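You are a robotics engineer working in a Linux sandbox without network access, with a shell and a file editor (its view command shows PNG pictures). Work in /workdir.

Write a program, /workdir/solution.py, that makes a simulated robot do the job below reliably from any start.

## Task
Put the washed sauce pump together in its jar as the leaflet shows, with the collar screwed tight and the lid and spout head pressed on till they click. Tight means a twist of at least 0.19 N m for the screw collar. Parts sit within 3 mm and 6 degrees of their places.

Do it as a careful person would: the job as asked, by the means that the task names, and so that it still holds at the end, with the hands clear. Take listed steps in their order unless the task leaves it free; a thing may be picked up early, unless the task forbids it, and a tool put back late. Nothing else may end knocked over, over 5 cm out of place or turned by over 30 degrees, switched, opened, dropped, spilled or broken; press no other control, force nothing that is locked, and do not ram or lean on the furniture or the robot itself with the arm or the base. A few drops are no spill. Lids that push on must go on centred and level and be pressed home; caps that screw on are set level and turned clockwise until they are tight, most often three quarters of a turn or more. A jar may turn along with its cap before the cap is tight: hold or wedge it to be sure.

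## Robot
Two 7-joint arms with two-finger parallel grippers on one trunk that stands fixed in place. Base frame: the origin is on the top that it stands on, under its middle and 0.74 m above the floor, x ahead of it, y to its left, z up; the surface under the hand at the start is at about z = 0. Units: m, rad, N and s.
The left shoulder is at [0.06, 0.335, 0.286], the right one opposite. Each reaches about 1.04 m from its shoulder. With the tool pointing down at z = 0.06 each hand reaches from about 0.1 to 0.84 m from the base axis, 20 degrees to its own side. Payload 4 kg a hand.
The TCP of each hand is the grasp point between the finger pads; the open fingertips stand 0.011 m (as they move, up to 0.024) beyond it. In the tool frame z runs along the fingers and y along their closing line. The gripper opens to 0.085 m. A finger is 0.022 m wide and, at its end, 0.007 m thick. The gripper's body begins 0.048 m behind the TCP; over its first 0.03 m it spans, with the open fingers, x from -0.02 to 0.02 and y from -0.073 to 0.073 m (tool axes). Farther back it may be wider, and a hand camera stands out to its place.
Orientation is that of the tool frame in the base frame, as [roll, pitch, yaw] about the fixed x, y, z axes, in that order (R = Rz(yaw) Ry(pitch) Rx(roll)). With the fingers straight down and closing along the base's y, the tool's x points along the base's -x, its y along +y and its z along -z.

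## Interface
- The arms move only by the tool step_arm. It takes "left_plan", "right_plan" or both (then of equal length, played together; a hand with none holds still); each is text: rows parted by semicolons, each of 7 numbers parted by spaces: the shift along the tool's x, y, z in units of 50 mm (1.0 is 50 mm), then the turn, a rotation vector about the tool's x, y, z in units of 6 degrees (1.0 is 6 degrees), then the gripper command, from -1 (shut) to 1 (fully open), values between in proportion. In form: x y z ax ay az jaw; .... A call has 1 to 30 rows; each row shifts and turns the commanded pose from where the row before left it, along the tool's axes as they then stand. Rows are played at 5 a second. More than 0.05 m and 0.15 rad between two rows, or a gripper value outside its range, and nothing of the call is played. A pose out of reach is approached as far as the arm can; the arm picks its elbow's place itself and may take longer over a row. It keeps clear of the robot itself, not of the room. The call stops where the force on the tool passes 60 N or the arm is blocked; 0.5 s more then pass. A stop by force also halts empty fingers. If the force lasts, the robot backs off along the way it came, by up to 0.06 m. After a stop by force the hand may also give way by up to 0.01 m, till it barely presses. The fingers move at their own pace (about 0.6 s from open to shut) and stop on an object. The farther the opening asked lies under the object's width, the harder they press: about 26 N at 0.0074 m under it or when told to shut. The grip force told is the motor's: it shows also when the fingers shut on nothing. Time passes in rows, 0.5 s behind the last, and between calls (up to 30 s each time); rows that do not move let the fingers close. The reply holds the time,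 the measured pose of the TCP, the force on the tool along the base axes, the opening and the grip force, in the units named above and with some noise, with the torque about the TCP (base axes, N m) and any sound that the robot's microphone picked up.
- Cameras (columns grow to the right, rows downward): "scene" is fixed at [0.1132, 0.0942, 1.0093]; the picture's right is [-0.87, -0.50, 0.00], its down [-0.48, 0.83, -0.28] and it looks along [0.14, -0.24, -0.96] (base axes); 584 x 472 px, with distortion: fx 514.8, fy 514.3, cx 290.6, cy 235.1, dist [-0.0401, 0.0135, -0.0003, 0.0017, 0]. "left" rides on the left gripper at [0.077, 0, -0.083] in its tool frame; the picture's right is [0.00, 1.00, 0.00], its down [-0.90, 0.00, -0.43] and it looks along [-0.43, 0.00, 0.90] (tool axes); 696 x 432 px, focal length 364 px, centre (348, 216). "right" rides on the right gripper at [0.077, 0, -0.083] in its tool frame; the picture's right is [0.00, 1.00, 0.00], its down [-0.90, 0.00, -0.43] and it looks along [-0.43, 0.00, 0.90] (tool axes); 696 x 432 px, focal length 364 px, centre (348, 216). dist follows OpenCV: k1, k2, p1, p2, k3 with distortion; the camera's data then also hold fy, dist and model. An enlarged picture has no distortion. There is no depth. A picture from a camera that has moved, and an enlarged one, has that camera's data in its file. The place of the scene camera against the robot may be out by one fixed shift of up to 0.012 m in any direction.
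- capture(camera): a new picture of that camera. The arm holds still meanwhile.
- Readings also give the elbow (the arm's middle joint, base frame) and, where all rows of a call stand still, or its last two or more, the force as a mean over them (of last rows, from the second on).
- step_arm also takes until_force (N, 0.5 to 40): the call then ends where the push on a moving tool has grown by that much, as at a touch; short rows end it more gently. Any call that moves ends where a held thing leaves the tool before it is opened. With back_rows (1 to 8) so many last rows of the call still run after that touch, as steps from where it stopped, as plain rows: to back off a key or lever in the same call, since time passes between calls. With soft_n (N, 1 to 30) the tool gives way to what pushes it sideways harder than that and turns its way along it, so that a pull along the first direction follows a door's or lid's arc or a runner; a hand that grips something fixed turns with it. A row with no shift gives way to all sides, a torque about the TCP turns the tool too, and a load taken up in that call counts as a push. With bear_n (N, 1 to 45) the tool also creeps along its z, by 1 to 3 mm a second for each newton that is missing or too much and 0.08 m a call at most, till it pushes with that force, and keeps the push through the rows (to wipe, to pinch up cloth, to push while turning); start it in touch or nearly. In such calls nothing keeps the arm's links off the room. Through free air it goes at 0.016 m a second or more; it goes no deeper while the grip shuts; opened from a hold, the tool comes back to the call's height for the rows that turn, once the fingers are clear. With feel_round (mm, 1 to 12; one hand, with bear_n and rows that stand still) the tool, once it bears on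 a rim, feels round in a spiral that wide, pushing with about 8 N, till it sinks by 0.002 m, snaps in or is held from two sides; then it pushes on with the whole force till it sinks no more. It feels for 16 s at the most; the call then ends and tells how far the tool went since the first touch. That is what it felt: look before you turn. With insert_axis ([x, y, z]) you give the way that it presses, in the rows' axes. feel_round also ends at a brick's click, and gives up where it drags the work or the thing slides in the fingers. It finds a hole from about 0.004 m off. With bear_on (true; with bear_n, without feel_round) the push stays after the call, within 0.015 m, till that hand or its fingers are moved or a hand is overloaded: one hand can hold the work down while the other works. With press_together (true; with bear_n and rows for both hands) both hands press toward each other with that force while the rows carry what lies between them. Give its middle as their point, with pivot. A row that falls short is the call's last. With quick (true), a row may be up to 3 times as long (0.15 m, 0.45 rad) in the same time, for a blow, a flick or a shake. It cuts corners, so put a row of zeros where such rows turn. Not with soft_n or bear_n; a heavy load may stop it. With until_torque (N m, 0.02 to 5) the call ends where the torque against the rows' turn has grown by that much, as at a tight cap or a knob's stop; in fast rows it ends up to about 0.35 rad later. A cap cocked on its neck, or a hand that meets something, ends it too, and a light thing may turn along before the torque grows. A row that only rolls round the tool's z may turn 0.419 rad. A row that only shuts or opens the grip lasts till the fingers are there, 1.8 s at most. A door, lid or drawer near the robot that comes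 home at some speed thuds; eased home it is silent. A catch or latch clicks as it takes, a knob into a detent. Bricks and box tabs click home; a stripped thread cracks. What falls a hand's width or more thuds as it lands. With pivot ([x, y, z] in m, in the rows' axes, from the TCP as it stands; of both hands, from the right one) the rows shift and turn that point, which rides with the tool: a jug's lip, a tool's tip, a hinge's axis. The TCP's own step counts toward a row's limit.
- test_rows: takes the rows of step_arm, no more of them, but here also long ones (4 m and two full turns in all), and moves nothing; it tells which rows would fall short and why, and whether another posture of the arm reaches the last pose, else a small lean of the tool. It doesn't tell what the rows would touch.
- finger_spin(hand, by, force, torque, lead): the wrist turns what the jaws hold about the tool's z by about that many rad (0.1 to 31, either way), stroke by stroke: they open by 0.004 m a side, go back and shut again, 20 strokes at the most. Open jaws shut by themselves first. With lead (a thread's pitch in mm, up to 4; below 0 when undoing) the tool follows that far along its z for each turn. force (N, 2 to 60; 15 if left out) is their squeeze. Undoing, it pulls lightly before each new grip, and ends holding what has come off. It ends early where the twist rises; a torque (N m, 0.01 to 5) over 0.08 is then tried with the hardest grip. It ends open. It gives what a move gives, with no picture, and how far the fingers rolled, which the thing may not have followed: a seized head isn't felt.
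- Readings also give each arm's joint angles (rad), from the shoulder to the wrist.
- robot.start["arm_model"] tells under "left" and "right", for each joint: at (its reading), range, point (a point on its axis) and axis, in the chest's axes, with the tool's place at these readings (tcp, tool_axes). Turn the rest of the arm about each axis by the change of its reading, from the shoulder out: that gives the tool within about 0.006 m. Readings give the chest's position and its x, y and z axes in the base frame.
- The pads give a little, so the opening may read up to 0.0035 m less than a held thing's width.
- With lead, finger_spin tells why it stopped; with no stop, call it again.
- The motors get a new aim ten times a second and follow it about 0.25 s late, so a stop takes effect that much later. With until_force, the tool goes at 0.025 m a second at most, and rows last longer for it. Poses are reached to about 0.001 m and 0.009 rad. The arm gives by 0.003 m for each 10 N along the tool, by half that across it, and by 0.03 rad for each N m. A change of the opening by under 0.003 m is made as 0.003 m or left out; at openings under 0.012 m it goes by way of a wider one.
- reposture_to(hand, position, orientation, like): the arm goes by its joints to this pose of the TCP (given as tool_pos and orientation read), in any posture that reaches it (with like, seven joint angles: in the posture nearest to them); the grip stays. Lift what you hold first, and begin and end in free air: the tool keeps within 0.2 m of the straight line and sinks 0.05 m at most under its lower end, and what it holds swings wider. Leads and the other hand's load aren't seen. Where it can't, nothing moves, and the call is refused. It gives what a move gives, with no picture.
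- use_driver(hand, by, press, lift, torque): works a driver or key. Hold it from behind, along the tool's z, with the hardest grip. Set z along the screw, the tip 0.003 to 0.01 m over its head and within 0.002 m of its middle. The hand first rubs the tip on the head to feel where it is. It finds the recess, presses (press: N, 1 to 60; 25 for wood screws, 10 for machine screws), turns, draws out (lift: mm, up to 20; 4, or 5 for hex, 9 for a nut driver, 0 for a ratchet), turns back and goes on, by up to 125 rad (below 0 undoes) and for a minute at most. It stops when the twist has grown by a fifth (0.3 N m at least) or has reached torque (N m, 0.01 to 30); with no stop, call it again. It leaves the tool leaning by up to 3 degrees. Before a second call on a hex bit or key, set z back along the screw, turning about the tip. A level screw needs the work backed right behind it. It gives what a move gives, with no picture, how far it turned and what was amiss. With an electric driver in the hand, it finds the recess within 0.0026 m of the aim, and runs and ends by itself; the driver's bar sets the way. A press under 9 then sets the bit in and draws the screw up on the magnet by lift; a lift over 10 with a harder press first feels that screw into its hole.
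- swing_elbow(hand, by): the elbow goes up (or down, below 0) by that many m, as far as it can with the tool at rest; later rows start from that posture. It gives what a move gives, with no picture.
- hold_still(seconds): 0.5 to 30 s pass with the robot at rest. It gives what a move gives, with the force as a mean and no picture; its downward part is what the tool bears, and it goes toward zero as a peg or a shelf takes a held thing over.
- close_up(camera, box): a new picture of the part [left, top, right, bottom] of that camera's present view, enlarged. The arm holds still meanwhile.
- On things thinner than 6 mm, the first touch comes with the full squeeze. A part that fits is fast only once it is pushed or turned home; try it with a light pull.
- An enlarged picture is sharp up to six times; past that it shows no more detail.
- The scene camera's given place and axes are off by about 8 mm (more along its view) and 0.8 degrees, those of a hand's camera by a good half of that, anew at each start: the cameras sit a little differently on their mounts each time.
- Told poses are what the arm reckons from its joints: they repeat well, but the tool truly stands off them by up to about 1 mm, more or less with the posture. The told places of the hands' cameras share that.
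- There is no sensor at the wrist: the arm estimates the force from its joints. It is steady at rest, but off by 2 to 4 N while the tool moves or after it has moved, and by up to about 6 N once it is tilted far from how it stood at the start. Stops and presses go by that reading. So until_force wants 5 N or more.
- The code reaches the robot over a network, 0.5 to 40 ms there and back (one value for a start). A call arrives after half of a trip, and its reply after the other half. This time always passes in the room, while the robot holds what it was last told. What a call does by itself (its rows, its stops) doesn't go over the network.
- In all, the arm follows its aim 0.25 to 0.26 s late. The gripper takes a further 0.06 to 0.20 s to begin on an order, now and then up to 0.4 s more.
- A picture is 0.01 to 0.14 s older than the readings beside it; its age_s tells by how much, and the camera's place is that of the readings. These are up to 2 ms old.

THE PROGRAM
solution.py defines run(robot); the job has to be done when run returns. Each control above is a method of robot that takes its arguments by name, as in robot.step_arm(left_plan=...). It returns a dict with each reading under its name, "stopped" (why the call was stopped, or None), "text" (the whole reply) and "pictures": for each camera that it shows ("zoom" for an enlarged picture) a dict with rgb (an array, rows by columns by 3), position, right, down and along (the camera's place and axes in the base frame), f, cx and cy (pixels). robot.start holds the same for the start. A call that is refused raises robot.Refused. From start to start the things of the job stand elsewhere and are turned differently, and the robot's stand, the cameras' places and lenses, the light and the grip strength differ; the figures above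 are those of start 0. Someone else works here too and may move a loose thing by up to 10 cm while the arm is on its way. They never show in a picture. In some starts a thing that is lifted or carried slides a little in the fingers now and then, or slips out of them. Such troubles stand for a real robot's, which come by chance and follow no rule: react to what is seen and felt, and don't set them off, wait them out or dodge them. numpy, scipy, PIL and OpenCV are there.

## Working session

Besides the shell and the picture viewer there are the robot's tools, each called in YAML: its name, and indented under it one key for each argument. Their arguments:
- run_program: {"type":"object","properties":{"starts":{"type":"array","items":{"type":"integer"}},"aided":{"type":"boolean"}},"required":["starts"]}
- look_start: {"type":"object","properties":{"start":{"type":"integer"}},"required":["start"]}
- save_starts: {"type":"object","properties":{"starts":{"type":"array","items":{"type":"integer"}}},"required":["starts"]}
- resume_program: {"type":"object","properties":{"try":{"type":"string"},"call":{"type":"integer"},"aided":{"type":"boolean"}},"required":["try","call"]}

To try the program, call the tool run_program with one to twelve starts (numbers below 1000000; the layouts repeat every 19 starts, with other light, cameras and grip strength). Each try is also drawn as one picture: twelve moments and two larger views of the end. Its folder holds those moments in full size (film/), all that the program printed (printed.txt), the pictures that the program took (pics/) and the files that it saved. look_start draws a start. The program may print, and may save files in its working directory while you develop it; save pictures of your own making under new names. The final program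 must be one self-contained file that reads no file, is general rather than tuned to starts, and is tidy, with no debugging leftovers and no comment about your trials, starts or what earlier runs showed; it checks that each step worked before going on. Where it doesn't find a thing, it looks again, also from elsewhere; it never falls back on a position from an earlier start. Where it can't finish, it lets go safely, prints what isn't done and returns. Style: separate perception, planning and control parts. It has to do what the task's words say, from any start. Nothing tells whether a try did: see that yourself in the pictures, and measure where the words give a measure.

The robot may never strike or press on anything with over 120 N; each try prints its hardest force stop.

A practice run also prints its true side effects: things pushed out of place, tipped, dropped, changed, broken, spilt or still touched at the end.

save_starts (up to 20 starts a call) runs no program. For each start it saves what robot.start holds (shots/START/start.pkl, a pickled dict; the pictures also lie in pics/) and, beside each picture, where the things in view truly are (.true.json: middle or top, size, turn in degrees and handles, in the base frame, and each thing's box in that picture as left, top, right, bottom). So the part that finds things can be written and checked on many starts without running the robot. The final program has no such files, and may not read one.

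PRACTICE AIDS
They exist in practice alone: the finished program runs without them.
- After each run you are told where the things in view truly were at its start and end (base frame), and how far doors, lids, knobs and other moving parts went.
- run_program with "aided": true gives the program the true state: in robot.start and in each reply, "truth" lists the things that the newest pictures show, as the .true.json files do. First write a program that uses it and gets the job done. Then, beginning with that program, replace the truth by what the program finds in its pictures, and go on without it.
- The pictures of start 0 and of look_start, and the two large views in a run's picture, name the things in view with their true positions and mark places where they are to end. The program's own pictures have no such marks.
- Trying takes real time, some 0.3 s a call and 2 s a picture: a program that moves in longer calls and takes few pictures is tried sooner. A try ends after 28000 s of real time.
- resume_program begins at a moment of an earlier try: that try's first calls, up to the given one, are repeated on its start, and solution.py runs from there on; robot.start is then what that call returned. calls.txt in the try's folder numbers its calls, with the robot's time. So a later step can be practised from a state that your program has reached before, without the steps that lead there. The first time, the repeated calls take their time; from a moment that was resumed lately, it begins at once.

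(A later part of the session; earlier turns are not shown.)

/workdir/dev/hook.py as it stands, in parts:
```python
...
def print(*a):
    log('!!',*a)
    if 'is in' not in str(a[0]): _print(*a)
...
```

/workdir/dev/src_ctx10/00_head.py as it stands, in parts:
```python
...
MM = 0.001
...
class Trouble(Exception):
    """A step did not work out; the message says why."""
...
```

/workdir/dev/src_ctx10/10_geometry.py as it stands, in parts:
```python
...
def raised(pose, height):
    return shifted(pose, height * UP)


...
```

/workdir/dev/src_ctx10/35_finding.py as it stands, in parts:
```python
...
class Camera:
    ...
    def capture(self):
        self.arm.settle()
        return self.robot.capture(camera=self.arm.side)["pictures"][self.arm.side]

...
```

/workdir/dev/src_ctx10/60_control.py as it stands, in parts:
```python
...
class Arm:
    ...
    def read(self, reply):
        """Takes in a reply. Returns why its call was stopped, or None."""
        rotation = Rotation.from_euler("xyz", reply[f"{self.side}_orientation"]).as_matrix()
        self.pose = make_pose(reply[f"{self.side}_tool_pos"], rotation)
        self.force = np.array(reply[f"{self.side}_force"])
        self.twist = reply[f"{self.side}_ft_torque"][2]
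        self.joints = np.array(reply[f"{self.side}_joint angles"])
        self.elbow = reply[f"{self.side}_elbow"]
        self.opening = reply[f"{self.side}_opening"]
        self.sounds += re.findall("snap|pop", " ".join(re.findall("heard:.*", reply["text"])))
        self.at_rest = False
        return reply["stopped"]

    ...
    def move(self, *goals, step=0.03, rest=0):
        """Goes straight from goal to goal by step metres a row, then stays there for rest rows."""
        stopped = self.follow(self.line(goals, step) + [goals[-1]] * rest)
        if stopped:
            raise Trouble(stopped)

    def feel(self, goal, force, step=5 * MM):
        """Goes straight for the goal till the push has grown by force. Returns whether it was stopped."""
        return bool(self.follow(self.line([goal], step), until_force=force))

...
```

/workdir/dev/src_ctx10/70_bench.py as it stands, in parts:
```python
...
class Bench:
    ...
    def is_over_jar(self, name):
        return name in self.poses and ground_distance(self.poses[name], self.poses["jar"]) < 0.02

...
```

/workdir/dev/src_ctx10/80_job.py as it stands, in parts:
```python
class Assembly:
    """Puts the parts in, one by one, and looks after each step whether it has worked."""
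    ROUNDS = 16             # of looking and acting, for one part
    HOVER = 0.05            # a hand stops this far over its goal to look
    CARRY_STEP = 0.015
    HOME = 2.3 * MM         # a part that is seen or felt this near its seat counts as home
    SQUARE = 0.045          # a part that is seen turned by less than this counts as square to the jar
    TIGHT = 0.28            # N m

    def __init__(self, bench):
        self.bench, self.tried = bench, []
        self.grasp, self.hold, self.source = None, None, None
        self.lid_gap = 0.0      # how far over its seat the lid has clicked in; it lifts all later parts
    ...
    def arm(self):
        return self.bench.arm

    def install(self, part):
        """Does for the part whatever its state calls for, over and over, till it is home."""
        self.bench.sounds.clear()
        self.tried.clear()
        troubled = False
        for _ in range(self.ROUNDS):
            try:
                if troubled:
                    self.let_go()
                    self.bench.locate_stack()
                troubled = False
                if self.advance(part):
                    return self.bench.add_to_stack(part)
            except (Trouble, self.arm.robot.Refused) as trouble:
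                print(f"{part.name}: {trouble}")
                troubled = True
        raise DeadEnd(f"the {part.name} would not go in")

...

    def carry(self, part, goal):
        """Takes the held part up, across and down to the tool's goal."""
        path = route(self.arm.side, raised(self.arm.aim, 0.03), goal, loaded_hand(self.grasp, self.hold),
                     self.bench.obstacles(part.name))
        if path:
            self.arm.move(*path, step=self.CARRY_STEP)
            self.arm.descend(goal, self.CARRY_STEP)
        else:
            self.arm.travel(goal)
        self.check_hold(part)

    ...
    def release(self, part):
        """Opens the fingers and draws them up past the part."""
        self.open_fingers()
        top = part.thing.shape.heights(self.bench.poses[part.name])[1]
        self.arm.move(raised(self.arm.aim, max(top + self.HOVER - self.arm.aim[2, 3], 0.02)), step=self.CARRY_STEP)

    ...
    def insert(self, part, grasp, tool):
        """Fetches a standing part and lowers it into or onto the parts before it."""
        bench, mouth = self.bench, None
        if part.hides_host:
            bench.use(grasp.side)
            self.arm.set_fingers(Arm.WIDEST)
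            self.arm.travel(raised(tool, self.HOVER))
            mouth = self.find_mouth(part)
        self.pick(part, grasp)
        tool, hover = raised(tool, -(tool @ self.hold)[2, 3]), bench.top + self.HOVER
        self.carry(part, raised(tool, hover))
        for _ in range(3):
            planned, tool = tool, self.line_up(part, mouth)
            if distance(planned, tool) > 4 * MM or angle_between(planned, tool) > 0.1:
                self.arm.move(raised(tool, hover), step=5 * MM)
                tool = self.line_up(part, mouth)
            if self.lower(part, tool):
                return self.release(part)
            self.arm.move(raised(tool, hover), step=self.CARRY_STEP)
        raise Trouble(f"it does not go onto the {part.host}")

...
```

```bash
cd /workdir && sed -n 425,470p runs/038_start126/calls.txt | cut -c1-150 | tr '\n' ';'; echo; ls runs/038_start126/pics | grep png | awk -F_ '$1+0>=420 && $1+0<=480' | tr '\n' ' '; cat runs/038_start126/printed.txt | head -12; cat dev/pic.py; df -h /workdir | tail -1
```

```text
425 836.1 s hold_still;426 836.1 s close_up;427 837.5 s step_arm;428 842.3 s reposture_to;429 844.2 s reposture_to;430 845.2 s hold_still;431 845.2 s close_up;432 850.4 s reposture_to;433 851.4 s hold_still;434 851.4 s close_up;435 853.8 s capture;436 856.5 s step_arm;437 859.4 s reposture_to;438 860.7 s step_arm;439 865.6 s step_arm;440 866.6 s hold_still;441 866.6 s close_up;442 869.5 s step_arm;443 870.5 s hold_still;444 870.5 s close_up;445 871.4 s step_arm;446 873.3 s step_arm;447 874.3 s hold_still;448 880.8 s step_arm;449 883.4 s step_arm;450 884.4 s hold_still;451 884.4 s close_up;452 884.7 s close_up;453 886.5 s step_arm;454 892.4 s step_arm;455 893.4 s hold_still;456 894.1 s step_arm;457 895.1 s hold_still;458 895.8 s step_arm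;459 897.1 s step_arm;460 899.2 s step_arm;461 900.2 s hold_still;462 900.2 s close_up;463 900.5 s close_up;464 906.0 s step_arm;465 907.1 s step_arm;466 909.2 s step_arm;467 912.3 s step_arm;468 914.0 s step_arm;469 915.9 s step_arm;470 918.7 s reposture_to;
431_zoom.png 435_zoom.png 438_zoom.png 439_right.png 445_zoom.png 448_zoom.png 456_zoom.png 457_zoom.png 472_zoom.png 477_zoom.png The lid is in.
barrel: stopped in row 18 (right hand): the held thing left the tool; the commanded pose is now the measured one
The barrel is in.
The ball is in.
The spring is in.
The plunger is in.
The bush is in.
collar: the lid is not where it was
It cannot be put back: the hand met something on its way down
collar: it is no longer where it was seen
collar: the lid is not where it was
collar: the lid is not where it was
exec(open('/workdir/dev/lib.py').read())
# pic.py scale cols run:start:pic[:o] ...   (o = overlay)
scale,cols=float(sys.argv[1]),int(sys.argv[2]); ims=[]; cache={}
for a in sys.argv[3:]:
    run,start,pic,*o=a.split(':'); recs=cache.setdefault((run,start),None) or records(run,start); cache[(run,start)]=recs
    r=[r for r in recs if r['pic']==int(pic)][-1]
    im=draw(view_of(r),[(THINGS[r['name']].shape,r['fit'][0])] if o else [],max(scale,1),spacing=2e-3)
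    if scale<1: im=cv2.resize(im,None,fx=scale,fy=scale,interpolation=cv2.INTER_AREA)
    cv2.putText(im,f"{start}:{pic} {r['kind']} {r['name']} {r['fit'][1] if r['fit'] else 0:.2f}",(3,14),0,0.45,(0,255,255),1); ims.append(im)
cv2.imwrite('v/ov.png',tile(ims,cols))
/dev/vda        252G  8.8G   73G  11% /
```

```bash
cd /workdir && python3 - <<'E'
import cv2,numpy as np
ims=[]
for n in ['431_zoom','448_zoom','456_zoom','457_zoom','472_zoom','477_zoom']:
    im=cv2.imread(f'runs/038_start126/pics/{n}.png'); im=cv2.resize(im,(600,372),interpolation=cv2.INTER_AREA)
    im=np.clip(255*(im/255.)**0.7,0,255).astype(np.uint8)
    cv2.putText(im,n,(3,14),0,0.5,(0,255,255),1); ims.append(im)
cv2.imwrite('v/ov.png',np.vstack([np.hstack(ims[i:i+2]) for i in (0,2,4)]))
E
ls runs/038_start126/pics | grep -i "45[0-9]\|46[0-9]" | head -20; cat dev/spy.py | head -80; cat dev/hook.py | head -60
```

```text
1451_right.json
1451_right.png
1454_right.json
1454_right.png
1457_right.json
1457_right.png
1460_right.json
1460_right.png
1464_zoom.json
1464_zoom.png
1467_zoom.json
1467_zoom.png
2451_zoom.json
2451_zoom.png
2454_zoom.json
2454_zoom.png
2457_left.json
2457_left.png
2460_left.json
2460_left.png
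import pickle, time as _time
np.set_printoptions(precision=4, suppress=True, linewidth=200)
NAMES={'sauce jar':'jar','pump barrel':'barrel','valve ball':'ball','pump spring':'spring','pump plunger':'plunger','guide bush':'bush','portion ring':'ring','jar lid':'lid','screw collar':'collar','spout head':'spout','ball rest':'rest','leaflet':'leaflet'}
LOG=open('log.txt','w')
def log(*a): LOG.write(' '.join(map(str,a))+'\n'); LOG.flush()
class Spy:
    """Logs every call."""
    def __init__(s,robot):
        s._r=robot; s.start=robot.start; s.Refused=robot.Refused; s.T={}; s.n=0; s.npic=0; s.watch=[]; s.note(robot.start); s.t=0; s.h=None; s.side='left'
    def note(s,r):
        t=r.get('truth')
        if t is None: return
        if isinstance(t,dict): t=t.get('things',t)
        for x in t:
            n=NAMES[x['name']]; o=s.T.get(n); s.T[n]=x
            if o and n not in s.watch and (np.linalg.norm(np.subtract(o['centre'],x['centre']))>0.0015 or abs(o['tilt']-x['tilt'])>1 or (n in('jar','lid','spout','collar') and abs(o['yaw']-x['yaw'])>1)):
                log('      ** moved',n,o['centre'],o['yaw'],o['tilt'],'->',x['centre'],x['yaw'],x['tilt'])
    def inhand(s,r):
        n=s.watch[0]; t=r.get('truth'); side=getattr(s,'side','left')
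        if t is None: return
        if isinstance(t,dict): t=t.get('things',t)
        t=[x for x in t if NAMES[x['name']]==n]
        if not t: return
        t=t[0]; o=s.T.get(n)
        if r[side+'_grasp_force']>5 and r[side+'_opening']>0.004:
            R=Rotation.from_euler('xyz',r[side+'_orientation']).as_matrix(); h=R.T@(np.array(t['centre'])-r[side+'_tool_pos'])*1e3
            if getattr(s,'h',None) is not None and (np.linalg.norm(h-s.h[0])>1.9 or (abs(t['tilt']-s.h[1])>1 and n!='ball')): log('      ** slid',n,np.round(h-s.h[0],1),'tilt',s.h[1],t['tilt'],'Fz',r[side+'_force'][2],'z',r[side+'_tool_pos'][2]); s.h=None
            if getattr(s,'h',None) is None: s.h=(h,t['tilt'])
        else:
            s.h=None
            if o and np.linalg.norm(np.subtract(o['centre'],t['centre'])[:2])>0.0025: log('      ** shifted',n,o['centre'],o['yaw'],'->',t['centre'],t['yaw'],t['tilt'],'tool',r[side+'_tool_pos'])
    def __getattr__(s,name):
        def call(**kw):
            s.n+=1
            r=getattr(s._r,name)(**kw)
            if s.watch and name in('step_arm','reposture_to'): s.inhand(r)
            side=kw.get('hand') or ('left' if 'left_plan' in kw else 'right' if 'right_plan' in kw else None)
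            if side: s.side=side
            side=getattr(s,'side','left')
            if name not in('capture','close_up','test_rows'):
                extra=[l for l in r['text'].split('\n') if not l.startswith(('left_','right_','chest','time','left joints','right joints','stopped in','head pan'))]
                opts={k:v for k,v in kw.items() if k not in('left_plan','right_plan','hand','position','orientation','like','seconds')}
                f=lambda v,k=1,d=1:' '.join(f'{x*k:.{d}f}' for x in v)
                tr=' '.join(f"{n}:{f(s.T[n]['centre'],1e3,0)} y{s.T[n]['yaw']:.0f} t{s.T[n]['tilt']}" for n in s.watch if n in s.T)
                s.note(r)
                tr=' '.join(f"{n}:{f(s.T[n]['centre'],1e3,0)} y{s.T[n]['yaw']:.0f} t{s.T[n]['tilt']}" for n in s.watch if n in s.T)
                log(f"  {s.n} {name[:4]} {side[0]} t{r['time']:.1f} p {f(r[side+'_tool_pos'],1e3)} F {f(r[side+'_force'])} Tz {r[side+'_ft_torque'][2]:.3f} w {r[side+'_opening']*1e3:.1f} g {r[side+'_grasp_force']:.0f}"+(f" ELBOW y {r[side+'_elbow'][1]:.2f} j {f(r[side+'_joint angles'],1,2)}" if abs(r[side+'_elbow'][1])>0.5 or abs(r[side+'_joint angles'][4])>1.8 or abs(r[side+'_joint angles'][6])>2.8 else ''),opts or '',tr,'STOP '+('touch' if 'changed by as much' in r['stopped'] else r['stopped'][:110]) if r['stopped'] else '',' | '.join(extra))
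            else: s.note(r); s.npic=s.n
            return r
        return call
# ---- development hooks: logging and comparison with the truth ----
import traceback
_S={}; EMPTY_LOOK=False
def _tr(name):
    R=_S['robot']; t=R.T.get(name)
    return t
def _err(name,pose):
    t=_tr(name)
    if t is None or pose is None: return ''
    th=THINGS[name]; c=th.middle(pose)
    if name=='leaflet': c=transform(pose,[0.0965,0,0.1325])
    e=(c-np.array(t['centre']))*1e3; s=f" err {e[0]:.1f} {e[1]:.1f} {e[2]:.1f} tilt {np.degrees(tilt_of(pose)):.1f}/{t['tilt']}"
    if th.period and name!='spring': s+=f" dyaw {np.degrees(wrap(yaw_of(pose)-np.radians(t['yaw']+(90 if name=='leaflet' else 0)),th.period)):.1f}"
    return s
def _name(thing): return next(n for n,t in THINGS.items() if t is thing)
_depth=[0]; _recs=[]
def _keep(kind,name,view,pose,fit,extra=None):
    sc=[(next((n for n,t in THINGS.items() if t.shape is sh or t.bulk is sh),'fix' if sh in(POST,TRUNK) else 'hand'),p) for sh,p in view.screens]
    _recs.append(dict(kind=kind,name=name,pic=getattr(view,'pic',None),pose=view.pose,f=view.focal,c=view.centre+.5,tt=getattr(view,'tt',0),screens=sc,opening=getattr(view,'opening',None),guess=pose,fit=(fit.pose,fit.support) if fit else None,truth=_tr(name) if name else None,extra=extra))
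def _wrap_fit(fn):
    def f(thing,guess,view,*a):
        _depth[0]+=1; t0=_time.process_time()
        try: r=fn(thing,guess,view,*a)
        finally: _depth[0]-=1
        if not _depth[0]:
            n=_name(thing); d=(thing.middle(r.pose)-thing.middle(guess))*1e3
            views=view if isinstance(view,list) else [view]; view=views[-1]
            for v in views[:-1]: _keep('first',n,v,guess,r,a)
            log(f"   F {fn.__name__} {n} pic {view.pic} sup {r.support:.2f} d {d[0]:.1f} {d[1]:.1f} {d[2]:.1f}{_err(n,r.pose)} cpu {_time.process_time()-t0:.1f}")
            _keep(fn.__name__,n,view,guess,r,a)
        return r
    return f
def _wrap_quiet(fn,show):
    def f(*a):
        _depth[0]+=1; t0=_time.process_time()
        try: r=fn(*a)
        finally: _depth[0]-=1
        if not _depth[0]: log('   F',fn.__name__,show(a,r),f'cpu {_time.process_time()-t0:.1f}')
        return r
    return f
fit_resting=_wrap_fit(fit_resting); fit_held=_wrap_fit(fit_held); fit_loose=_wrap_fit(fit_loose); fit_threaded=_wrap_fit(fit_threaded)
scan=_wrap_quiet(scan,lambda a,r:f"{_name(a[0])} views {len(a[2])} "+' ; '.join(f'{x.support:.2f}'+(_err(_name(a[0]),x.pose) or str(x.pose[:3,3])) for x in r[:2]))
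rate=_wrap_quiet(rate,lambda a,r:f"{_name(a[0])} "+(f'{r.support:.2f}' if r else '-'))
calibrate=_wrap_quiet(calibrate,lambda a,r:f"n {len(a[2])} sup {r[1].support:.2f} shift {r[0][:3,3]*1e3} rot {rotvec_of(r[0][:3,:3])*1e3}{_err('jar',r[1].pose)}")
_cal=calibrate
def calibrate(thing,guess,views):
    r=_cal(thing,guess,views)
    for v in views: _keep('calib','jar',v.corrected(r[0]),guess,r[1],r[0])
    return r
face_label=_wrap_quiet(face_label,lambda a,r:f"yaw {np.degrees(yaw_of(r)):.1f} true {(_tr('jar') or {}).get('yaw')}")
_plan=lambda a,r:f"{a[0].name} NONE of {len(a[2])}" if r is None else f"{a[0].name} {r[0].side} pitch {np.arccos(min(-r[0].tool[2,2],1)):.2f}/{np.arccos(min(-r[1][2,2],1)):.2f} cost {r[0].cost:.2f} open {r[0].opening:.3f} to {r[1][:3,3]}"
plan_insertion=_wrap_quiet(plan_insertion,_plan); plan_righting=_wrap_quiet(plan_righting,_plan); plan_shift=_wrap_quiet(plan_shift,_plan)
_cd=covers_dark
def covers_dark(barrel,view,radius,height):
    def b(radius,height):
        circle=np.array([radius*heading(a)+height*UP for a in np.linspace(0,2*np.pi,48)]); return np.median(sample(view.picture.rgb,view.project(transform(barrel,circle))[None]))
    log(f'   F bore pic {view.pic} ball {b(.004,.006)/b(.013,.1):.2f} spring {b(.0113,.026)/b(.013,.1):.2f}'); _keep('bore','barrel',view,barrel,None)
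    return _cd(barrel,view,radius,height)
_pf=Bench.past_fingers
def _past(self,view):
```

View /workdir/v/ov.png

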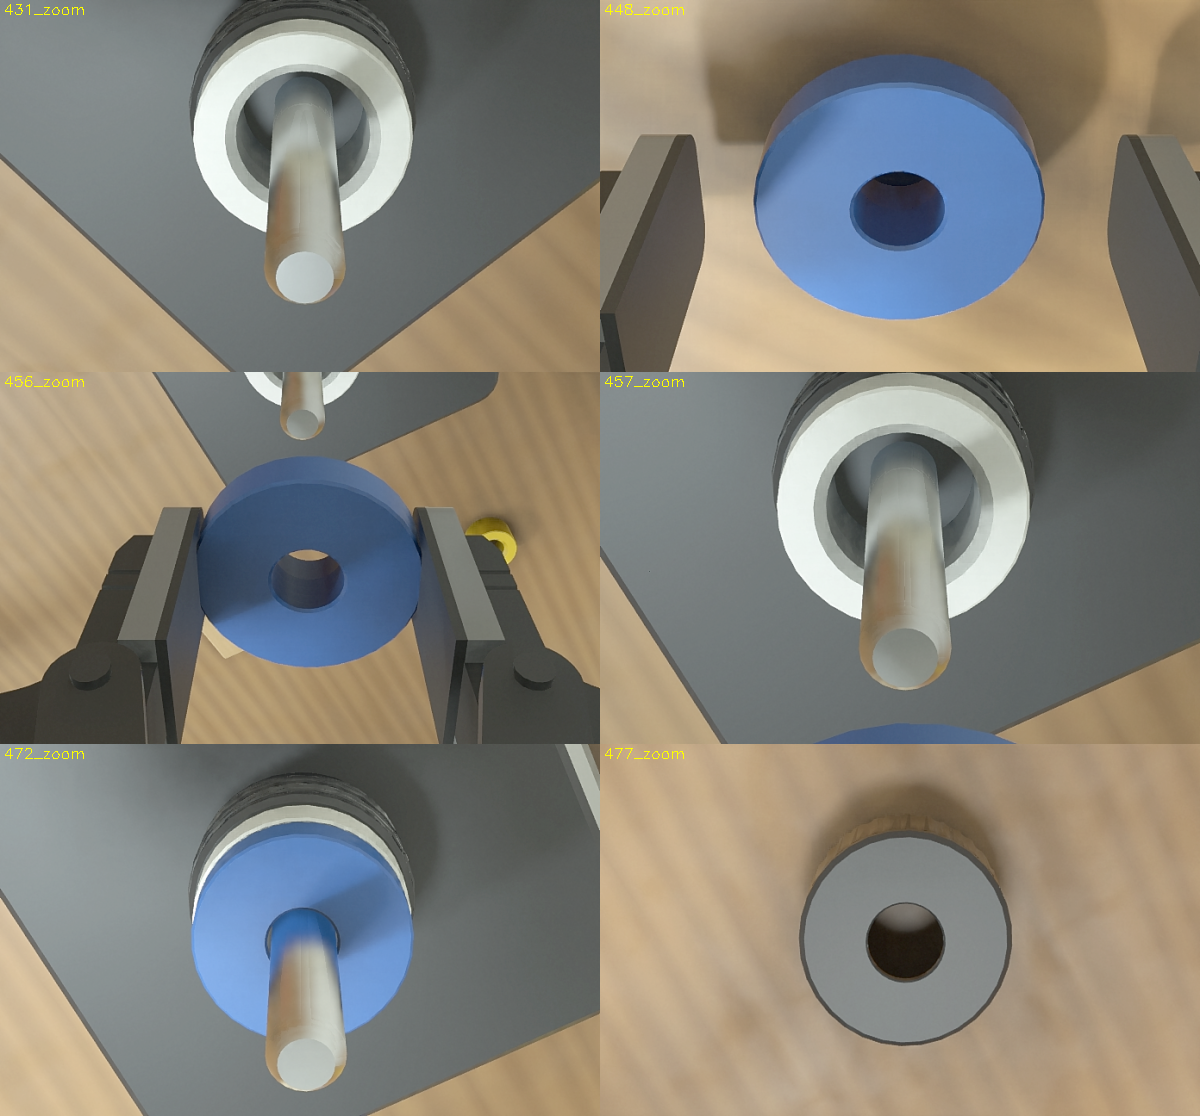

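```bash
cd /workdir && ls runs/038_start126/pics | grep png | awk -F_ '$1+0>=477 && $1+0<=530' | sort -n | tr '\n' ' '; python3 - <<'E'
import cv2,numpy as np,glob,os
fs=sorted(glob.glob('runs/038_start126/pics/*_zoom.png'),key=lambda f:int(os.path.basename(f).split('_')[0]))
fs=[f for f in fs if 485<=int(os.path.basename(f).split('_')[0])][:8]
ims=[]
for f in fs:
    im=cv2.imread(f); im=cv2.resize(im,(560,348),interpolation=cv2.INTER_AREA)
    im=np.clip(255*(im/255.)**0.7,0,255).astype(np.uint8)
    cv2.putText(im,os.path.basename(f),(3,14),0,0.5,(0,255,255),1); ims.append(im)
cv2.imwrite('v/ov.png',np.vstack([np.hstack(ims[i:i+2]) for i in (0,2,4,6)]))
E
```

```text
477_zoom.png 481_zoom.png 482_left.png 488_zoom.png 491_zoom.png 498_zoom.png 499_zoom.png 510_zoom.png 511_zoom.png 520_zoom.png 521_left.png 524_zoom.png 527_zoom.png 530_left.png 
```

View /workdir/v/ov.png

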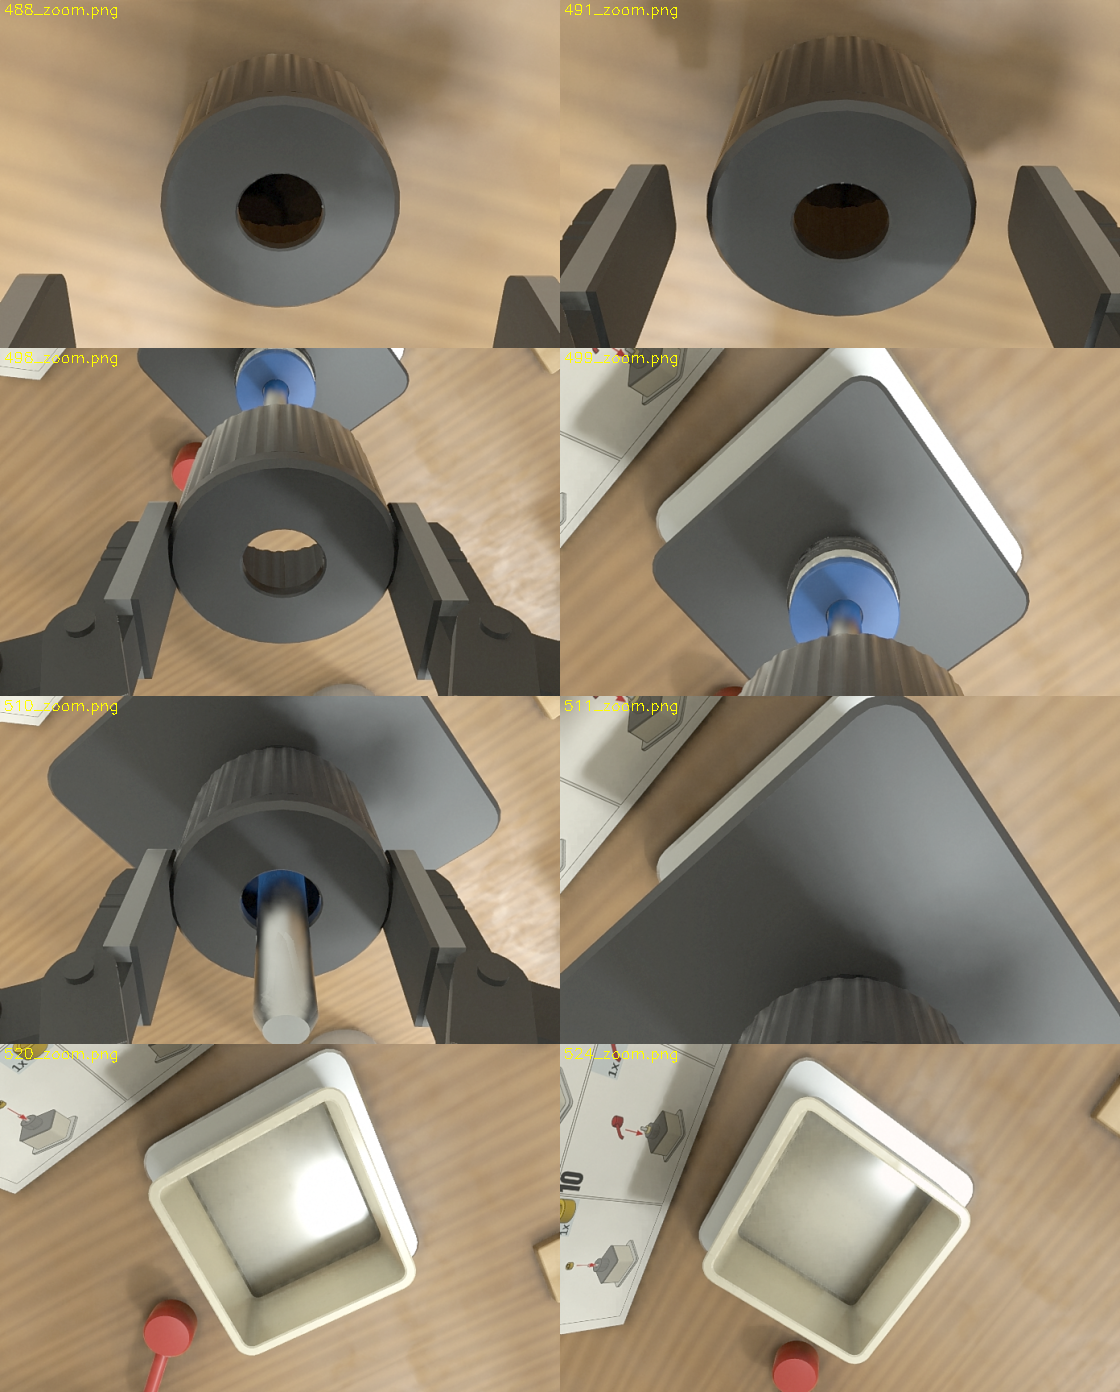

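```bash
cd /workdir && cat > solution.py <<'E'
import numpy as np
from scipy.spatial.transform import Rotation
def show(tag,r):
    t=r.get('truth') or []
    if isinstance(t,dict): t=t.get('things',t)
    print(tag,'t',r['time'],'p',r['left_tool_pos'],'F',r['left_force'],'w',r['left_opening'],'stop',r['stopped'],[l for l in r['text'].split('\n') if 'heard' in l],[(x['name'][-6:],x['centre'],x['tilt']) for x in t if x['name'] in('screw collar','jar lid','sauce jar')])
def run(robot):
    show('start',robot.start); print(robot.start['left_orientation'])
    show('cap',robot.capture(camera='left'))
    for i in range(9):
        r=robot.step_arm(left_plan='0 0 -0.02 0 0 0 -1; 0 0 0 0 0 0 -1; 0 0 0 0 0 0 -1'); show(f'up{i}',r)
E
```

```text
(no output)
```

resume_program:
  try: "038_start126"
  call: 459
  aided: true

```text
start 126: the program crashed; ended at 897 s after 1 calls; force stops 0; side effects: pump collar is still touched; picture: runs/039_start126/film.png
truly, at the start (base frame, m): sauce jar middle [0.457, 0.086, 0.05], turned -3.0 degrees; pump barrel middle [0.385, -0.377, 0.061], turned 55.0 degrees; valve ball middle [0.448, -0.327, 0.009], turned 109.0 degrees; pump spring middle [0.319, 0.141, 0.029], turned -136.0 degrees; pump plunger middle [0.293, -0.173, 0.048], turned 34.0 degrees; guide bush middle [0.383, -0.134, 0.009], turned -9.0 degrees; portion ring middle [0.474, -0.116, 0.008], turned -107.0 degrees; jar lid middle [0.232, 0.274, 0.017], turned -3.0 degrees; screw collar middle [0.307, 0.388, 0.018], turned -167.0 degrees; spout head middle [0.397, 0.241, 0.016], turned -141.0 degrees; leaflet middle [0.665, 0.047, 0.133], turned -88.0 degrees; ball rest middle [0.309, -0.085, 0.01], turned -90.0 degrees
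truly, at the end (base frame, m): sauce jar middle [0.457, 0.086, 0.05], turned -3.0 degrees; pump plunger middle [0.457, 0.086, 0.146], turned 30.0 degrees; guide bush middle [0.457, 0.086, 0.137], turned 30.0 degrees; portion ring middle [0.474, -0.116, 0.008], turned -107.0 degrees; jar lid middle [0.457, 0.086, 0.109], turned -3.0 degrees; screw collar middle [0.457, 0.086, 0.141], turned 138.0 degrees; spout head middle [0.397, 0.241, 0.016], turned -141.0 degrees; leaflet middle [0.665, 0.047, 0.133], turned -88.0 degrees; ball rest middle [0.309, -0.085, 0.01], turned -90.0 degrees
start t 897.1 p [0.4564, 0.0866, 0.1671] F [-0.9, -1.3, 1.6] w 0.056 stop stopped in row 3 (left hand): the force on the tool changed by as much as was asked; the commanded pose now lies on the row's line, as far along as the tool got [] [('ce jar', [0.457, 0.086, 0.05], 0), ('ar lid', [0.457, 0.086, 0.109], 0), ('collar', [0.457, 0.086, 0.141], 0)]
[-3.138, 0.005, -0.74]
Traceback (most recent call last):
  File "solution.py", line 9, in run
    show('cap',robot.capture(camera='left'))
    ~~~~^^^^^^^^^^^^^^^^^^^^^^^^^^^^^^^^^^^^
  File "solution.py", line 6, in show
    print(tag,'t',r['time'],'p',r['left_tool_pos'],'F',r['left_force'],'w',r['left_opening'],'stop',r['stopped'],[l for l in r['text'].split('\n') if 'heard' in l],[(x['name'][-6:],x['centre'],x['tilt']) for x in t if x['name'] in('screw collar','jar lid','sauce jar')])
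                  ~^^^^^^^^
KeyError: 'time'
```

```bash
cd /workdir && sed -i "/show('cap'/d" solution.py
```

```text
(no output)
```

resume_program:
  try: "038_start126"
  call: 459
  aided: true

```text
start 126: the program ran to its end; ended at 907 s after 9 calls; force stops 0; side effects: pump collar is still touched; picture: runs/040_start126/film.png
truly, at the start (base frame, m): sauce jar middle [0.457, 0.086, 0.05], turned -3.0 degrees; pump barrel middle [0.385, -0.377, 0.061], turned 55.0 degrees; valve ball middle [0.448, -0.327, 0.009], turned 109.0 degrees; pump spring middle [0.319, 0.141, 0.029], turned -136.0 degrees; pump plunger middle [0.293, -0.173, 0.048], turned 34.0 degrees; guide bush middle [0.383, -0.134, 0.009], turned -9.0 degrees; portion ring middle [0.474, -0.116, 0.008], turned -107.0 degrees; jar lid middle [0.232, 0.274, 0.017], turned -3.0 degrees; screw collar middle [0.307, 0.388, 0.018], turned -167.0 degrees; spout head middle [0.397, 0.241, 0.016], turned -141.0 degrees; leaflet middle [0.665, 0.047, 0.133], turned -88.0 degrees; ball rest middle [0.309, -0.085, 0.01], turned -90.0 degrees
truly, at the end (base frame, m): sauce jar middle [0.457, 0.086, 0.05], turned -3.0 degrees; pump plunger middle [0.457, 0.086, 0.146], turned 30.0 degrees; guide bush middle [0.457, 0.086, 0.137], turned 30.0 degrees; portion ring middle [0.474, -0.116, 0.008], turned -107.0 degrees; jar lid middle [0.457, 0.086, 0.109], turned -3.0 degrees; screw collar middle [0.457, 0.086, 0.15], turned 138.0 degrees; spout head middle [0.397, 0.241, 0.016], turned -141.0 degrees; leaflet middle [0.665, 0.047, 0.133], turned -88.0 degrees; ball rest middle [0.309, -0.085, 0.01], turned -90.0 degrees
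start t 897.1 p [0.4564, 0.0866, 0.1671] F [-0.9, -1.3, 1.6] w 0.056 stop stopped in row 3 (left hand): the force on the tool changed by as much as was asked; the commanded pose now lies on the row's line, as far along as the tool got [] [('ce jar', [0.457, 0.086, 0.05], 0), ('ar lid', [0.457, 0.086, 0.109], 0), ('collar', [0.457, 0.086, 0.141], 0)]
[-3.138, 0.005, -0.74]
up0 t 898.2 p [0.4564, 0.0866, 0.1671] F [-0.4, -1.6, -1.4] w 0.056 stop None [] [('ce jar', [0.457, 0.086, 0.05], 0), ('ar lid', [0.457, 0.086, 0.109], 0), ('collar', [0.457, 0.086, 0.141], 0)]
up1 t 899.3 p [0.4567, 0.0861, 0.1686] F [-1.2, -0.7, -0.3] w 0.056 stop None [] [('ce jar', [0.457, 0.086, 0.05], 0), ('ar lid', [0.457, 0.086, 0.109], 0), ('collar', [0.458, 0.086, 0.143], 1)]
up2 t 900.4 p [0.4569, 0.0863, 0.1697] F [-1.2, -1.3, -0.8] w 0.056 stop None [] [('ce jar', [0.457, 0.086, 0.05], 0), ('ar lid', [0.457, 0.086, 0.109], 0), ('collar', [0.458, 0.086, 0.144], 1)]
up3 t 901.5 p [0.4569, 0.0863, 0.1705] F [-1.1, -1.3, -1.1] w 0.056 stop None [] [('ce jar', [0.457, 0.086, 0.05], 0), ('ar lid', [0.457, 0.086, 0.109], 0), ('collar', [0.458, 0.086, 0.145], 1)]
up4 t 902.7 p [0.4567, 0.0862, 0.1723] F [-1.6, -0.8, -1.6] w 0.056 stop None [] [('ce jar', [0.457, 0.086, 0.05], 0), ('ar lid', [0.457, 0.086, 0.109], 0), ('collar', [0.457, 0.086, 0.147], 1)]
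up5 t 903.8 p [0.4567, 0.0862, 0.173] F [-0.9, -0.6, -1.8] w 0.056 stop None [] [('ce jar', [0.457, 0.086, 0.05], 0), ('ar lid', [0.457, 0.086, 0.109], 0), ('collar', [0.457, 0.086, 0.147], 1)]
up6 t 904.9 p [0.4568, 0.0861, 0.174] F [-1.0, -0.5, -1.6] w 0.056 stop None [] [('ce jar', [0.457, 0.086, 0.05], 0), ('ar lid', [0.457, 0.086, 0.109], 0), ('collar', [0.457, 0.086, 0.148], 1)]
up7 t 906.0 p [0.4567, 0.0864, 0.1749] F [-0.5, -0.5, -1.6] w 0.056 stop None [] [('ce jar', [0.457, 0.086, 0.05], 0), ('ar lid', [0.457, 0.086, 0.109], 0), ('collar', [0.457, 0.086, 0.149], 1)]
up8 t 907.1 p [0.4567, 0.0864, 0.1758] F [-0.3, -0.3, -1.6] w 0.056 stop None [] [('ce jar', [0.457, 0.086, 0.05], 0), ('ar lid', [0.457, 0.086, 0.109], 0), ('collar', [0.457, 0.086, 0.15], 1)]
```

resume_program:
  try: "038_start126"
  call: 450
  aided: true

```text
start 126: the program ran to its end; ended at 894 s after 9 calls; force stops 0; side effects: pump collar is still touched; picture: runs/041_start126/film.png
truly, at the start (base frame, m): sauce jar middle [0.457, 0.086, 0.05], turned -3.0 degrees; pump barrel middle [0.385, -0.377, 0.061], turned 55.0 degrees; valve ball middle [0.448, -0.327, 0.009], turned 109.0 degrees; pump spring middle [0.319, 0.141, 0.029], turned -136.0 degrees; pump plunger middle [0.293, -0.173, 0.048], turned 34.0 degrees; guide bush middle [0.383, -0.134, 0.009], turned -9.0 degrees; portion ring middle [0.474, -0.116, 0.008], turned -107.0 degrees; jar lid middle [0.232, 0.274, 0.017], turned -3.0 degrees; screw collar middle [0.307, 0.388, 0.018], turned -167.0 degrees; spout head middle [0.397, 0.241, 0.016], turned -141.0 degrees; leaflet middle [0.665, 0.047, 0.133], turned -88.0 degrees; ball rest middle [0.309, -0.085, 0.01], turned -90.0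 degrees
truly, at the end (base frame, m): sauce jar middle [0.457, 0.086, 0.05], turned -3.0 degrees; pump barrel middle [0.457, 0.086, 0.075], turned 90.0 degrees; pump plunger middle [0.457, 0.086, 0.146], turned 30.0 degrees; guide bush middle [0.457, 0.086, 0.137], turned 30.0 degrees; portion ring middle [0.474, -0.116, 0.008], turned -107.0 degrees; jar lid middle [0.457, 0.086, 0.109], turned -3.0 degrees; screw collar middle [0.458, 0.084, 0.271], turned 136.0 degrees; spout head middle [0.397, 0.241, 0.016], turned -141.0 degrees; leaflet middle [0.665, 0.047, 0.133], turned -88.0 degrees; ball rest middle [0.309, -0.085, 0.01], turned -90.0 degrees
start t 884.4 p [0.4569, 0.0847, 0.2848] F [0.4, 0.9, 0.5] w 0.0563 stop None [] [('ce jar', [0.457, 0.086, 0.05], 0), ('ar lid', [0.457, 0.086, 0.109], 0), ('collar', [0.458, 0.084, 0.262], 0)]
[-3.142, -0.002, -0.74]
up0 t 885.5 p [0.4568, 0.0849, 0.2869] F [0.4, 0.5, -0.1] w 0.0563 stop None [] [('ce jar', [0.457, 0.086, 0.05], 0), ('ar lid', [0.457, 0.086, 0.109], 0), ('collar', [0.458, 0.084, 0.264], 0)]
up1 t 886.6 p [0.4569, 0.0848, 0.2875] F [0.2, 0.1, -0.6] w 0.0563 stop None [] [('ce jar', [0.457, 0.086, 0.05], 0), ('ar lid', [0.457, 0.086, 0.109], 0), ('collar', [0.458, 0.084, 0.265], 0)]
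up2 t 887.7 p [0.4567, 0.0846, 0.2884] F [0.3, 0.3, -0.5] w 0.0563 stop None [] [('ce jar', [0.457, 0.086, 0.05], 0), ('ar lid', [0.457, 0.086, 0.109], 0), ('collar', [0.458, 0.084, 0.266], 0)]
up3 t 888.8 p [0.4567, 0.0847, 0.2892] F [0.4, 0.5, -0.7] w 0.0563 stop None [] [('ce jar', [0.457, 0.086, 0.05], 0), ('ar lid', [0.457, 0.086, 0.109], 0), ('collar', [0.458, 0.084, 0.267], 0)]
up4 t 889.9 p [0.4568, 0.085, 0.2901] F [0.3, 0.6, -0.9] w 0.0563 stop None [] [('ce jar', [0.457, 0.086, 0.05], 0), ('ar lid', [0.457, 0.086, 0.109], 0), ('collar', [0.458, 0.084, 0.268], 0)]
up5 t 891.0 p [0.4568, 0.0847, 0.2912] F [0.3, 0.2, -1.1] w 0.0563 stop None [] [('ce jar', [0.457, 0.086, 0.05], 0), ('ar lid', [0.457, 0.086, 0.109], 0), ('collar', [0.458, 0.084, 0.269], 0)]
up6 t 892.1 p [0.4567, 0.0849, 0.292] F [0.2, 0.2, -1.0] w 0.0563 stop None [] [('ce jar', [0.457, 0.086, 0.05], 0), ('ar lid', [0.457, 0.086, 0.109], 0), ('collar', [0.458, 0.084, 0.27], 0)]
up7 t 893.2 p [0.4568, 0.0849, 0.293] F [0.4, 0.0, -1.1] w 0.0563 stop None [] [('ce jar', [0.457, 0.086, 0.05], 0), ('ar lid', [0.457, 0.086, 0.109], 0), ('collar', [0.458, 0.084, 0.27], 0)]
up8 t 894.3 p [0.4568, 0.0849, 0.2939] F [0.1, 0.3, -1.2] w 0.0563 stop None [] [('ce jar', [0.457, 0.086, 0.05], 0), ('ar lid', [0.457, 0.086, 0.109], 0), ('collar', [0.458, 0.084, 0.271], 0)]
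```

```bash
cd /workdir && python3 - <<'E'
s=open('solution.py').read()
s=s[:s.index('    for i in range(9)')]+'''    for i in range(4):
        r=robot.step_arm(left_plan='0 0 -0.28 0 0 0 -1; 0 0 -0.28 0 0 0 -1'); show(f'up{i}',r)
'''
open('solution.py','w').write(s)
E
```

```text
(no output)
```

resume_program:
  try: "038_start126"
  call: 459
  aided: true

```text
start 126: the program ran to its end; ended at 901 s after 4 calls; force stops 0; side effects: pump collar is still touched; picture: runs/042_start126/film.png
truly, at the start (base frame, m): sauce jar middle [0.457, 0.086, 0.05], turned -3.0 degrees; pump barrel middle [0.385, -0.377, 0.061], turned 55.0 degrees; valve ball middle [0.448, -0.327, 0.009], turned 109.0 degrees; pump spring middle [0.319, 0.141, 0.029], turned -136.0 degrees; pump plunger middle [0.293, -0.173, 0.048], turned 34.0 degrees; guide bush middle [0.383, -0.134, 0.009], turned -9.0 degrees; portion ring middle [0.474, -0.116, 0.008], turned -107.0 degrees; jar lid middle [0.232, 0.274, 0.017], turned -3.0 degrees; screw collar middle [0.307, 0.388, 0.018], turned -167.0 degrees; spout head middle [0.397, 0.241, 0.016], turned -141.0 degrees; leaflet middle [0.665, 0.047, 0.133], turned -88.0 degrees; ball rest middle [0.309, -0.085, 0.01], turned -90.0 degrees
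truly, at the end (base frame, m): sauce jar middle [0.456, 0.087, 0.05], turned -3.0 degrees; pump plunger middle [0.458, 0.085, 0.258], turned 30.0 degrees; guide bush middle [0.458, 0.086, 0.249], turned 30.0 degrees; portion ring middle [0.474, -0.116, 0.008], turned -107.0 degrees; jar lid middle [0.458, 0.086, 0.221], turned -3.0 degrees; screw collar middle [0.458, 0.086, 0.253], turned 138.0 degrees; spout head middle [0.397, 0.241, 0.016], turned -141.0 degrees; leaflet middle [0.665, 0.047, 0.133], turned -88.0 degrees; ball rest middle [0.309, -0.085, 0.01], turned -90.0 degrees
start t 897.1 p [0.4564, 0.0866, 0.1671] F [-0.9, -1.3, 1.6] w 0.056 stop stopped in row 3 (left hand): the force on the tool changed by as much as was asked; the commanded pose now lies on the row's line, as far along as the tool got [] [('ce jar', [0.457, 0.086, 0.05], 0), ('ar lid', [0.457, 0.086, 0.109], 0), ('collar', [0.457, 0.086, 0.141], 0)]
[-3.138, 0.005, -0.74]
up0 t 898.0 p [0.4571, 0.087, 0.1946] F [-0.8, -1.1, -2.9] w 0.056 stop None ['heard: pop'] [('ce jar', [0.456, 0.087, 0.05], 0), ('ar lid', [0.458, 0.086, 0.137], 0), ('collar', [0.458, 0.086, 0.169], 0)]
up1 t 898.9 p [0.4572, 0.0863, 0.2233] F [-2.3, -0.4, -3.1] w 0.056 stop None [] [('ce jar', [0.456, 0.087, 0.05], 0), ('ar lid', [0.458, 0.086, 0.166], 0), ('collar', [0.458, 0.086, 0.198], 0)]
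up2 t 899.8 p [0.457, 0.086, 0.2508] F [-2.2, -0.8, -2.1] w 0.056 stop None [] [('ce jar', [0.456, 0.087, 0.05], 0), ('ar lid', [0.458, 0.085, 0.193], 0), ('collar', [0.458, 0.086, 0.225], 0)]
up3 t 900.8 p [0.4568, 0.0865, 0.279] F [-2.1, -0.2, -3.0] w 0.056 stop None [] [('ce jar', [0.456, 0.087, 0.05], 0), ('ar lid', [0.458, 0.086, 0.221], 0), ('collar', [0.458, 0.086, 0.253], 0)]
```

```bash
cd /workdir && python3 - <<'E'
s=open('solution.py').read()
s=s[:s.index('    for i in range(4)')]+'''    r=robot.step_arm(left_plan='; '.join(['0 0 -0.01 0 0 0 -1']*12),until_force=8); show('slow',r)
    for i in range(2):
        r=robot.step_arm(left_plan='0 0 -0.28 0 0 0 -1; 0 0 -0.28 0 0 0 -1'); show(f'up{i}',r)
'''
open('solution.py','w').write(s)

import re
p='src/80_job.py'; s=open(p).read()
s=s.replace('''    ROUNDS = 16             # of looking and acting, for one part
''','''    ROUNDS = 16             # of looking and acting, for one part
    PATIENCE = 3600         # s, for the whole job
''')
s=s.replace('''        for _ in range(self.ROUNDS):
            try:
''','''        for _ in range(self.ROUNDS):
            if self.arm.clock > self.PATIENCE:
                break
            try:
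''')
s=s.replace('''    def carry(self, part, goal):
        """Takes the held part up, across and down to the tool's goal."""
''','''    def ease_off(self, part):
        """Lifts the held part slowly off the jar. If it has caught there, it is left as it was."""
        rest, heard = self.arm.aim, len(self.bench.sounds)
        if self.arm.feel(raised(rest, 6 * MM), 8, step=MM / 2) or "pop" in self.bench.sounds[heard:]:
            self.arm.feel(rest, 20, step=MM)
            self.release(part)
            raise Trouble("it has caught on the jar")

    def carry(self, part, goal):
        """Takes the held part up, across and down to the tool's goal."""
        if self.bench.is_over_jar(part.name):
            self.ease_off(part)
''')
s=s.replace('''                return self.release(part)
            self.arm.move(raised(tool, hover), step=self.CARRY_STEP)
''','''                return self.release(part)
            self.carry(part, raised(tool, hover))
''')
open(p,'w').write(s)
p='src/60_control.py'; s=open(p).read()
s=s.replace('''        self.opening = reply[f"{self.side}_opening"]
''','''        self.opening, self.clock = reply[f"{self.side}_opening"], reply["time"]
''')
open(p,'w').write(s)
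E
```

```text
(no output)
```

resume_program:
  try: "038_start126"
  call: 459
  aided: true

```text
start 126: the program ran to its end; ended at 902 s after 3 calls; force stops 0; side effects: pump collar is still touched; picture: runs/043_start126/film.png
truly, at the start (base frame, m): sauce jar middle [0.457, 0.086, 0.05], turned -3.0 degrees; pump barrel middle [0.385, -0.377, 0.061], turned 55.0 degrees; valve ball middle [0.448, -0.327, 0.009], turned 109.0 degrees; pump spring middle [0.319, 0.141, 0.029], turned -136.0 degrees; pump plunger middle [0.293, -0.173, 0.048], turned 34.0 degrees; guide bush middle [0.383, -0.134, 0.009], turned -9.0 degrees; portion ring middle [0.474, -0.116, 0.008], turned -107.0 degrees; jar lid middle [0.232, 0.274, 0.017], turned -3.0 degrees; screw collar middle [0.307, 0.388, 0.018], turned -167.0 degrees; spout head middle [0.397, 0.241, 0.016], turned -141.0 degrees; leaflet middle [0.665, 0.047, 0.133], turned -88.0 degrees; ball rest middle [0.309, -0.085, 0.01], turned -90.0 degrees
truly, at the end (base frame, m): sauce jar middle [0.457, 0.086, 0.05], turned -3.0 degrees; pump barrel middle [0.457, 0.086, 0.075], turned 90.0 degrees; pump plunger middle [0.457, 0.086, 0.146], turned 30.0 degrees; guide bush middle [0.457, 0.086, 0.137], turned 30.0 degrees; portion ring middle [0.474, -0.116, 0.008], turned -107.0 degrees; jar lid middle [0.457, 0.086, 0.109], turned -3.0 degrees; screw collar middle [0.458, 0.086, 0.203], turned 138.0 degrees; spout head middle [0.397, 0.241, 0.016], turned -141.0 degrees; leaflet middle [0.665, 0.047, 0.133], turned -88.0 degrees; ball rest middle [0.309, -0.085, 0.01], turned -90.0 degrees
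start t 897.1 p [0.4564, 0.0866, 0.1671] F [-0.9, -1.3, 1.6] w 0.056 stop stopped in row 3 (left hand): the force on the tool changed by as much as was asked; the commanded pose now lies on the row's line, as far along as the tool got [] [('ce jar', [0.457, 0.086, 0.05], 0), ('ar lid', [0.457, 0.086, 0.109], 0), ('collar', [0.457, 0.086, 0.141], 0)]
[-3.138, 0.005, -0.74]
slow t 900.0 p [0.4565, 0.086, 0.1723] F [-1.0, -0.8, -0.1] w 0.056 stop None [] [('ce jar', [0.457, 0.086, 0.05], 0), ('ar lid', [0.457, 0.086, 0.109], 0), ('collar', [0.457, 0.086, 0.147], 0)]
up0 t 900.9 p [0.4573, 0.0865, 0.2015] F [-2.2, -0.7, -1.6] w 0.056 stop None [] [('ce jar', [0.457, 0.086, 0.05], 0), ('ar lid', [0.457, 0.086, 0.109], 0), ('collar', [0.458, 0.086, 0.176], 0)]
up1 t 901.8 p [0.4567, 0.0861, 0.2287] F [-1.6, 0.2, -0.2] w 0.056 stop None [] [('ce jar', [0.457, 0.086, 0.05], 0), ('ar lid', [0.457, 0.086, 0.109], 0), ('collar', [0.457, 0.086, 0.203], 0)]
```

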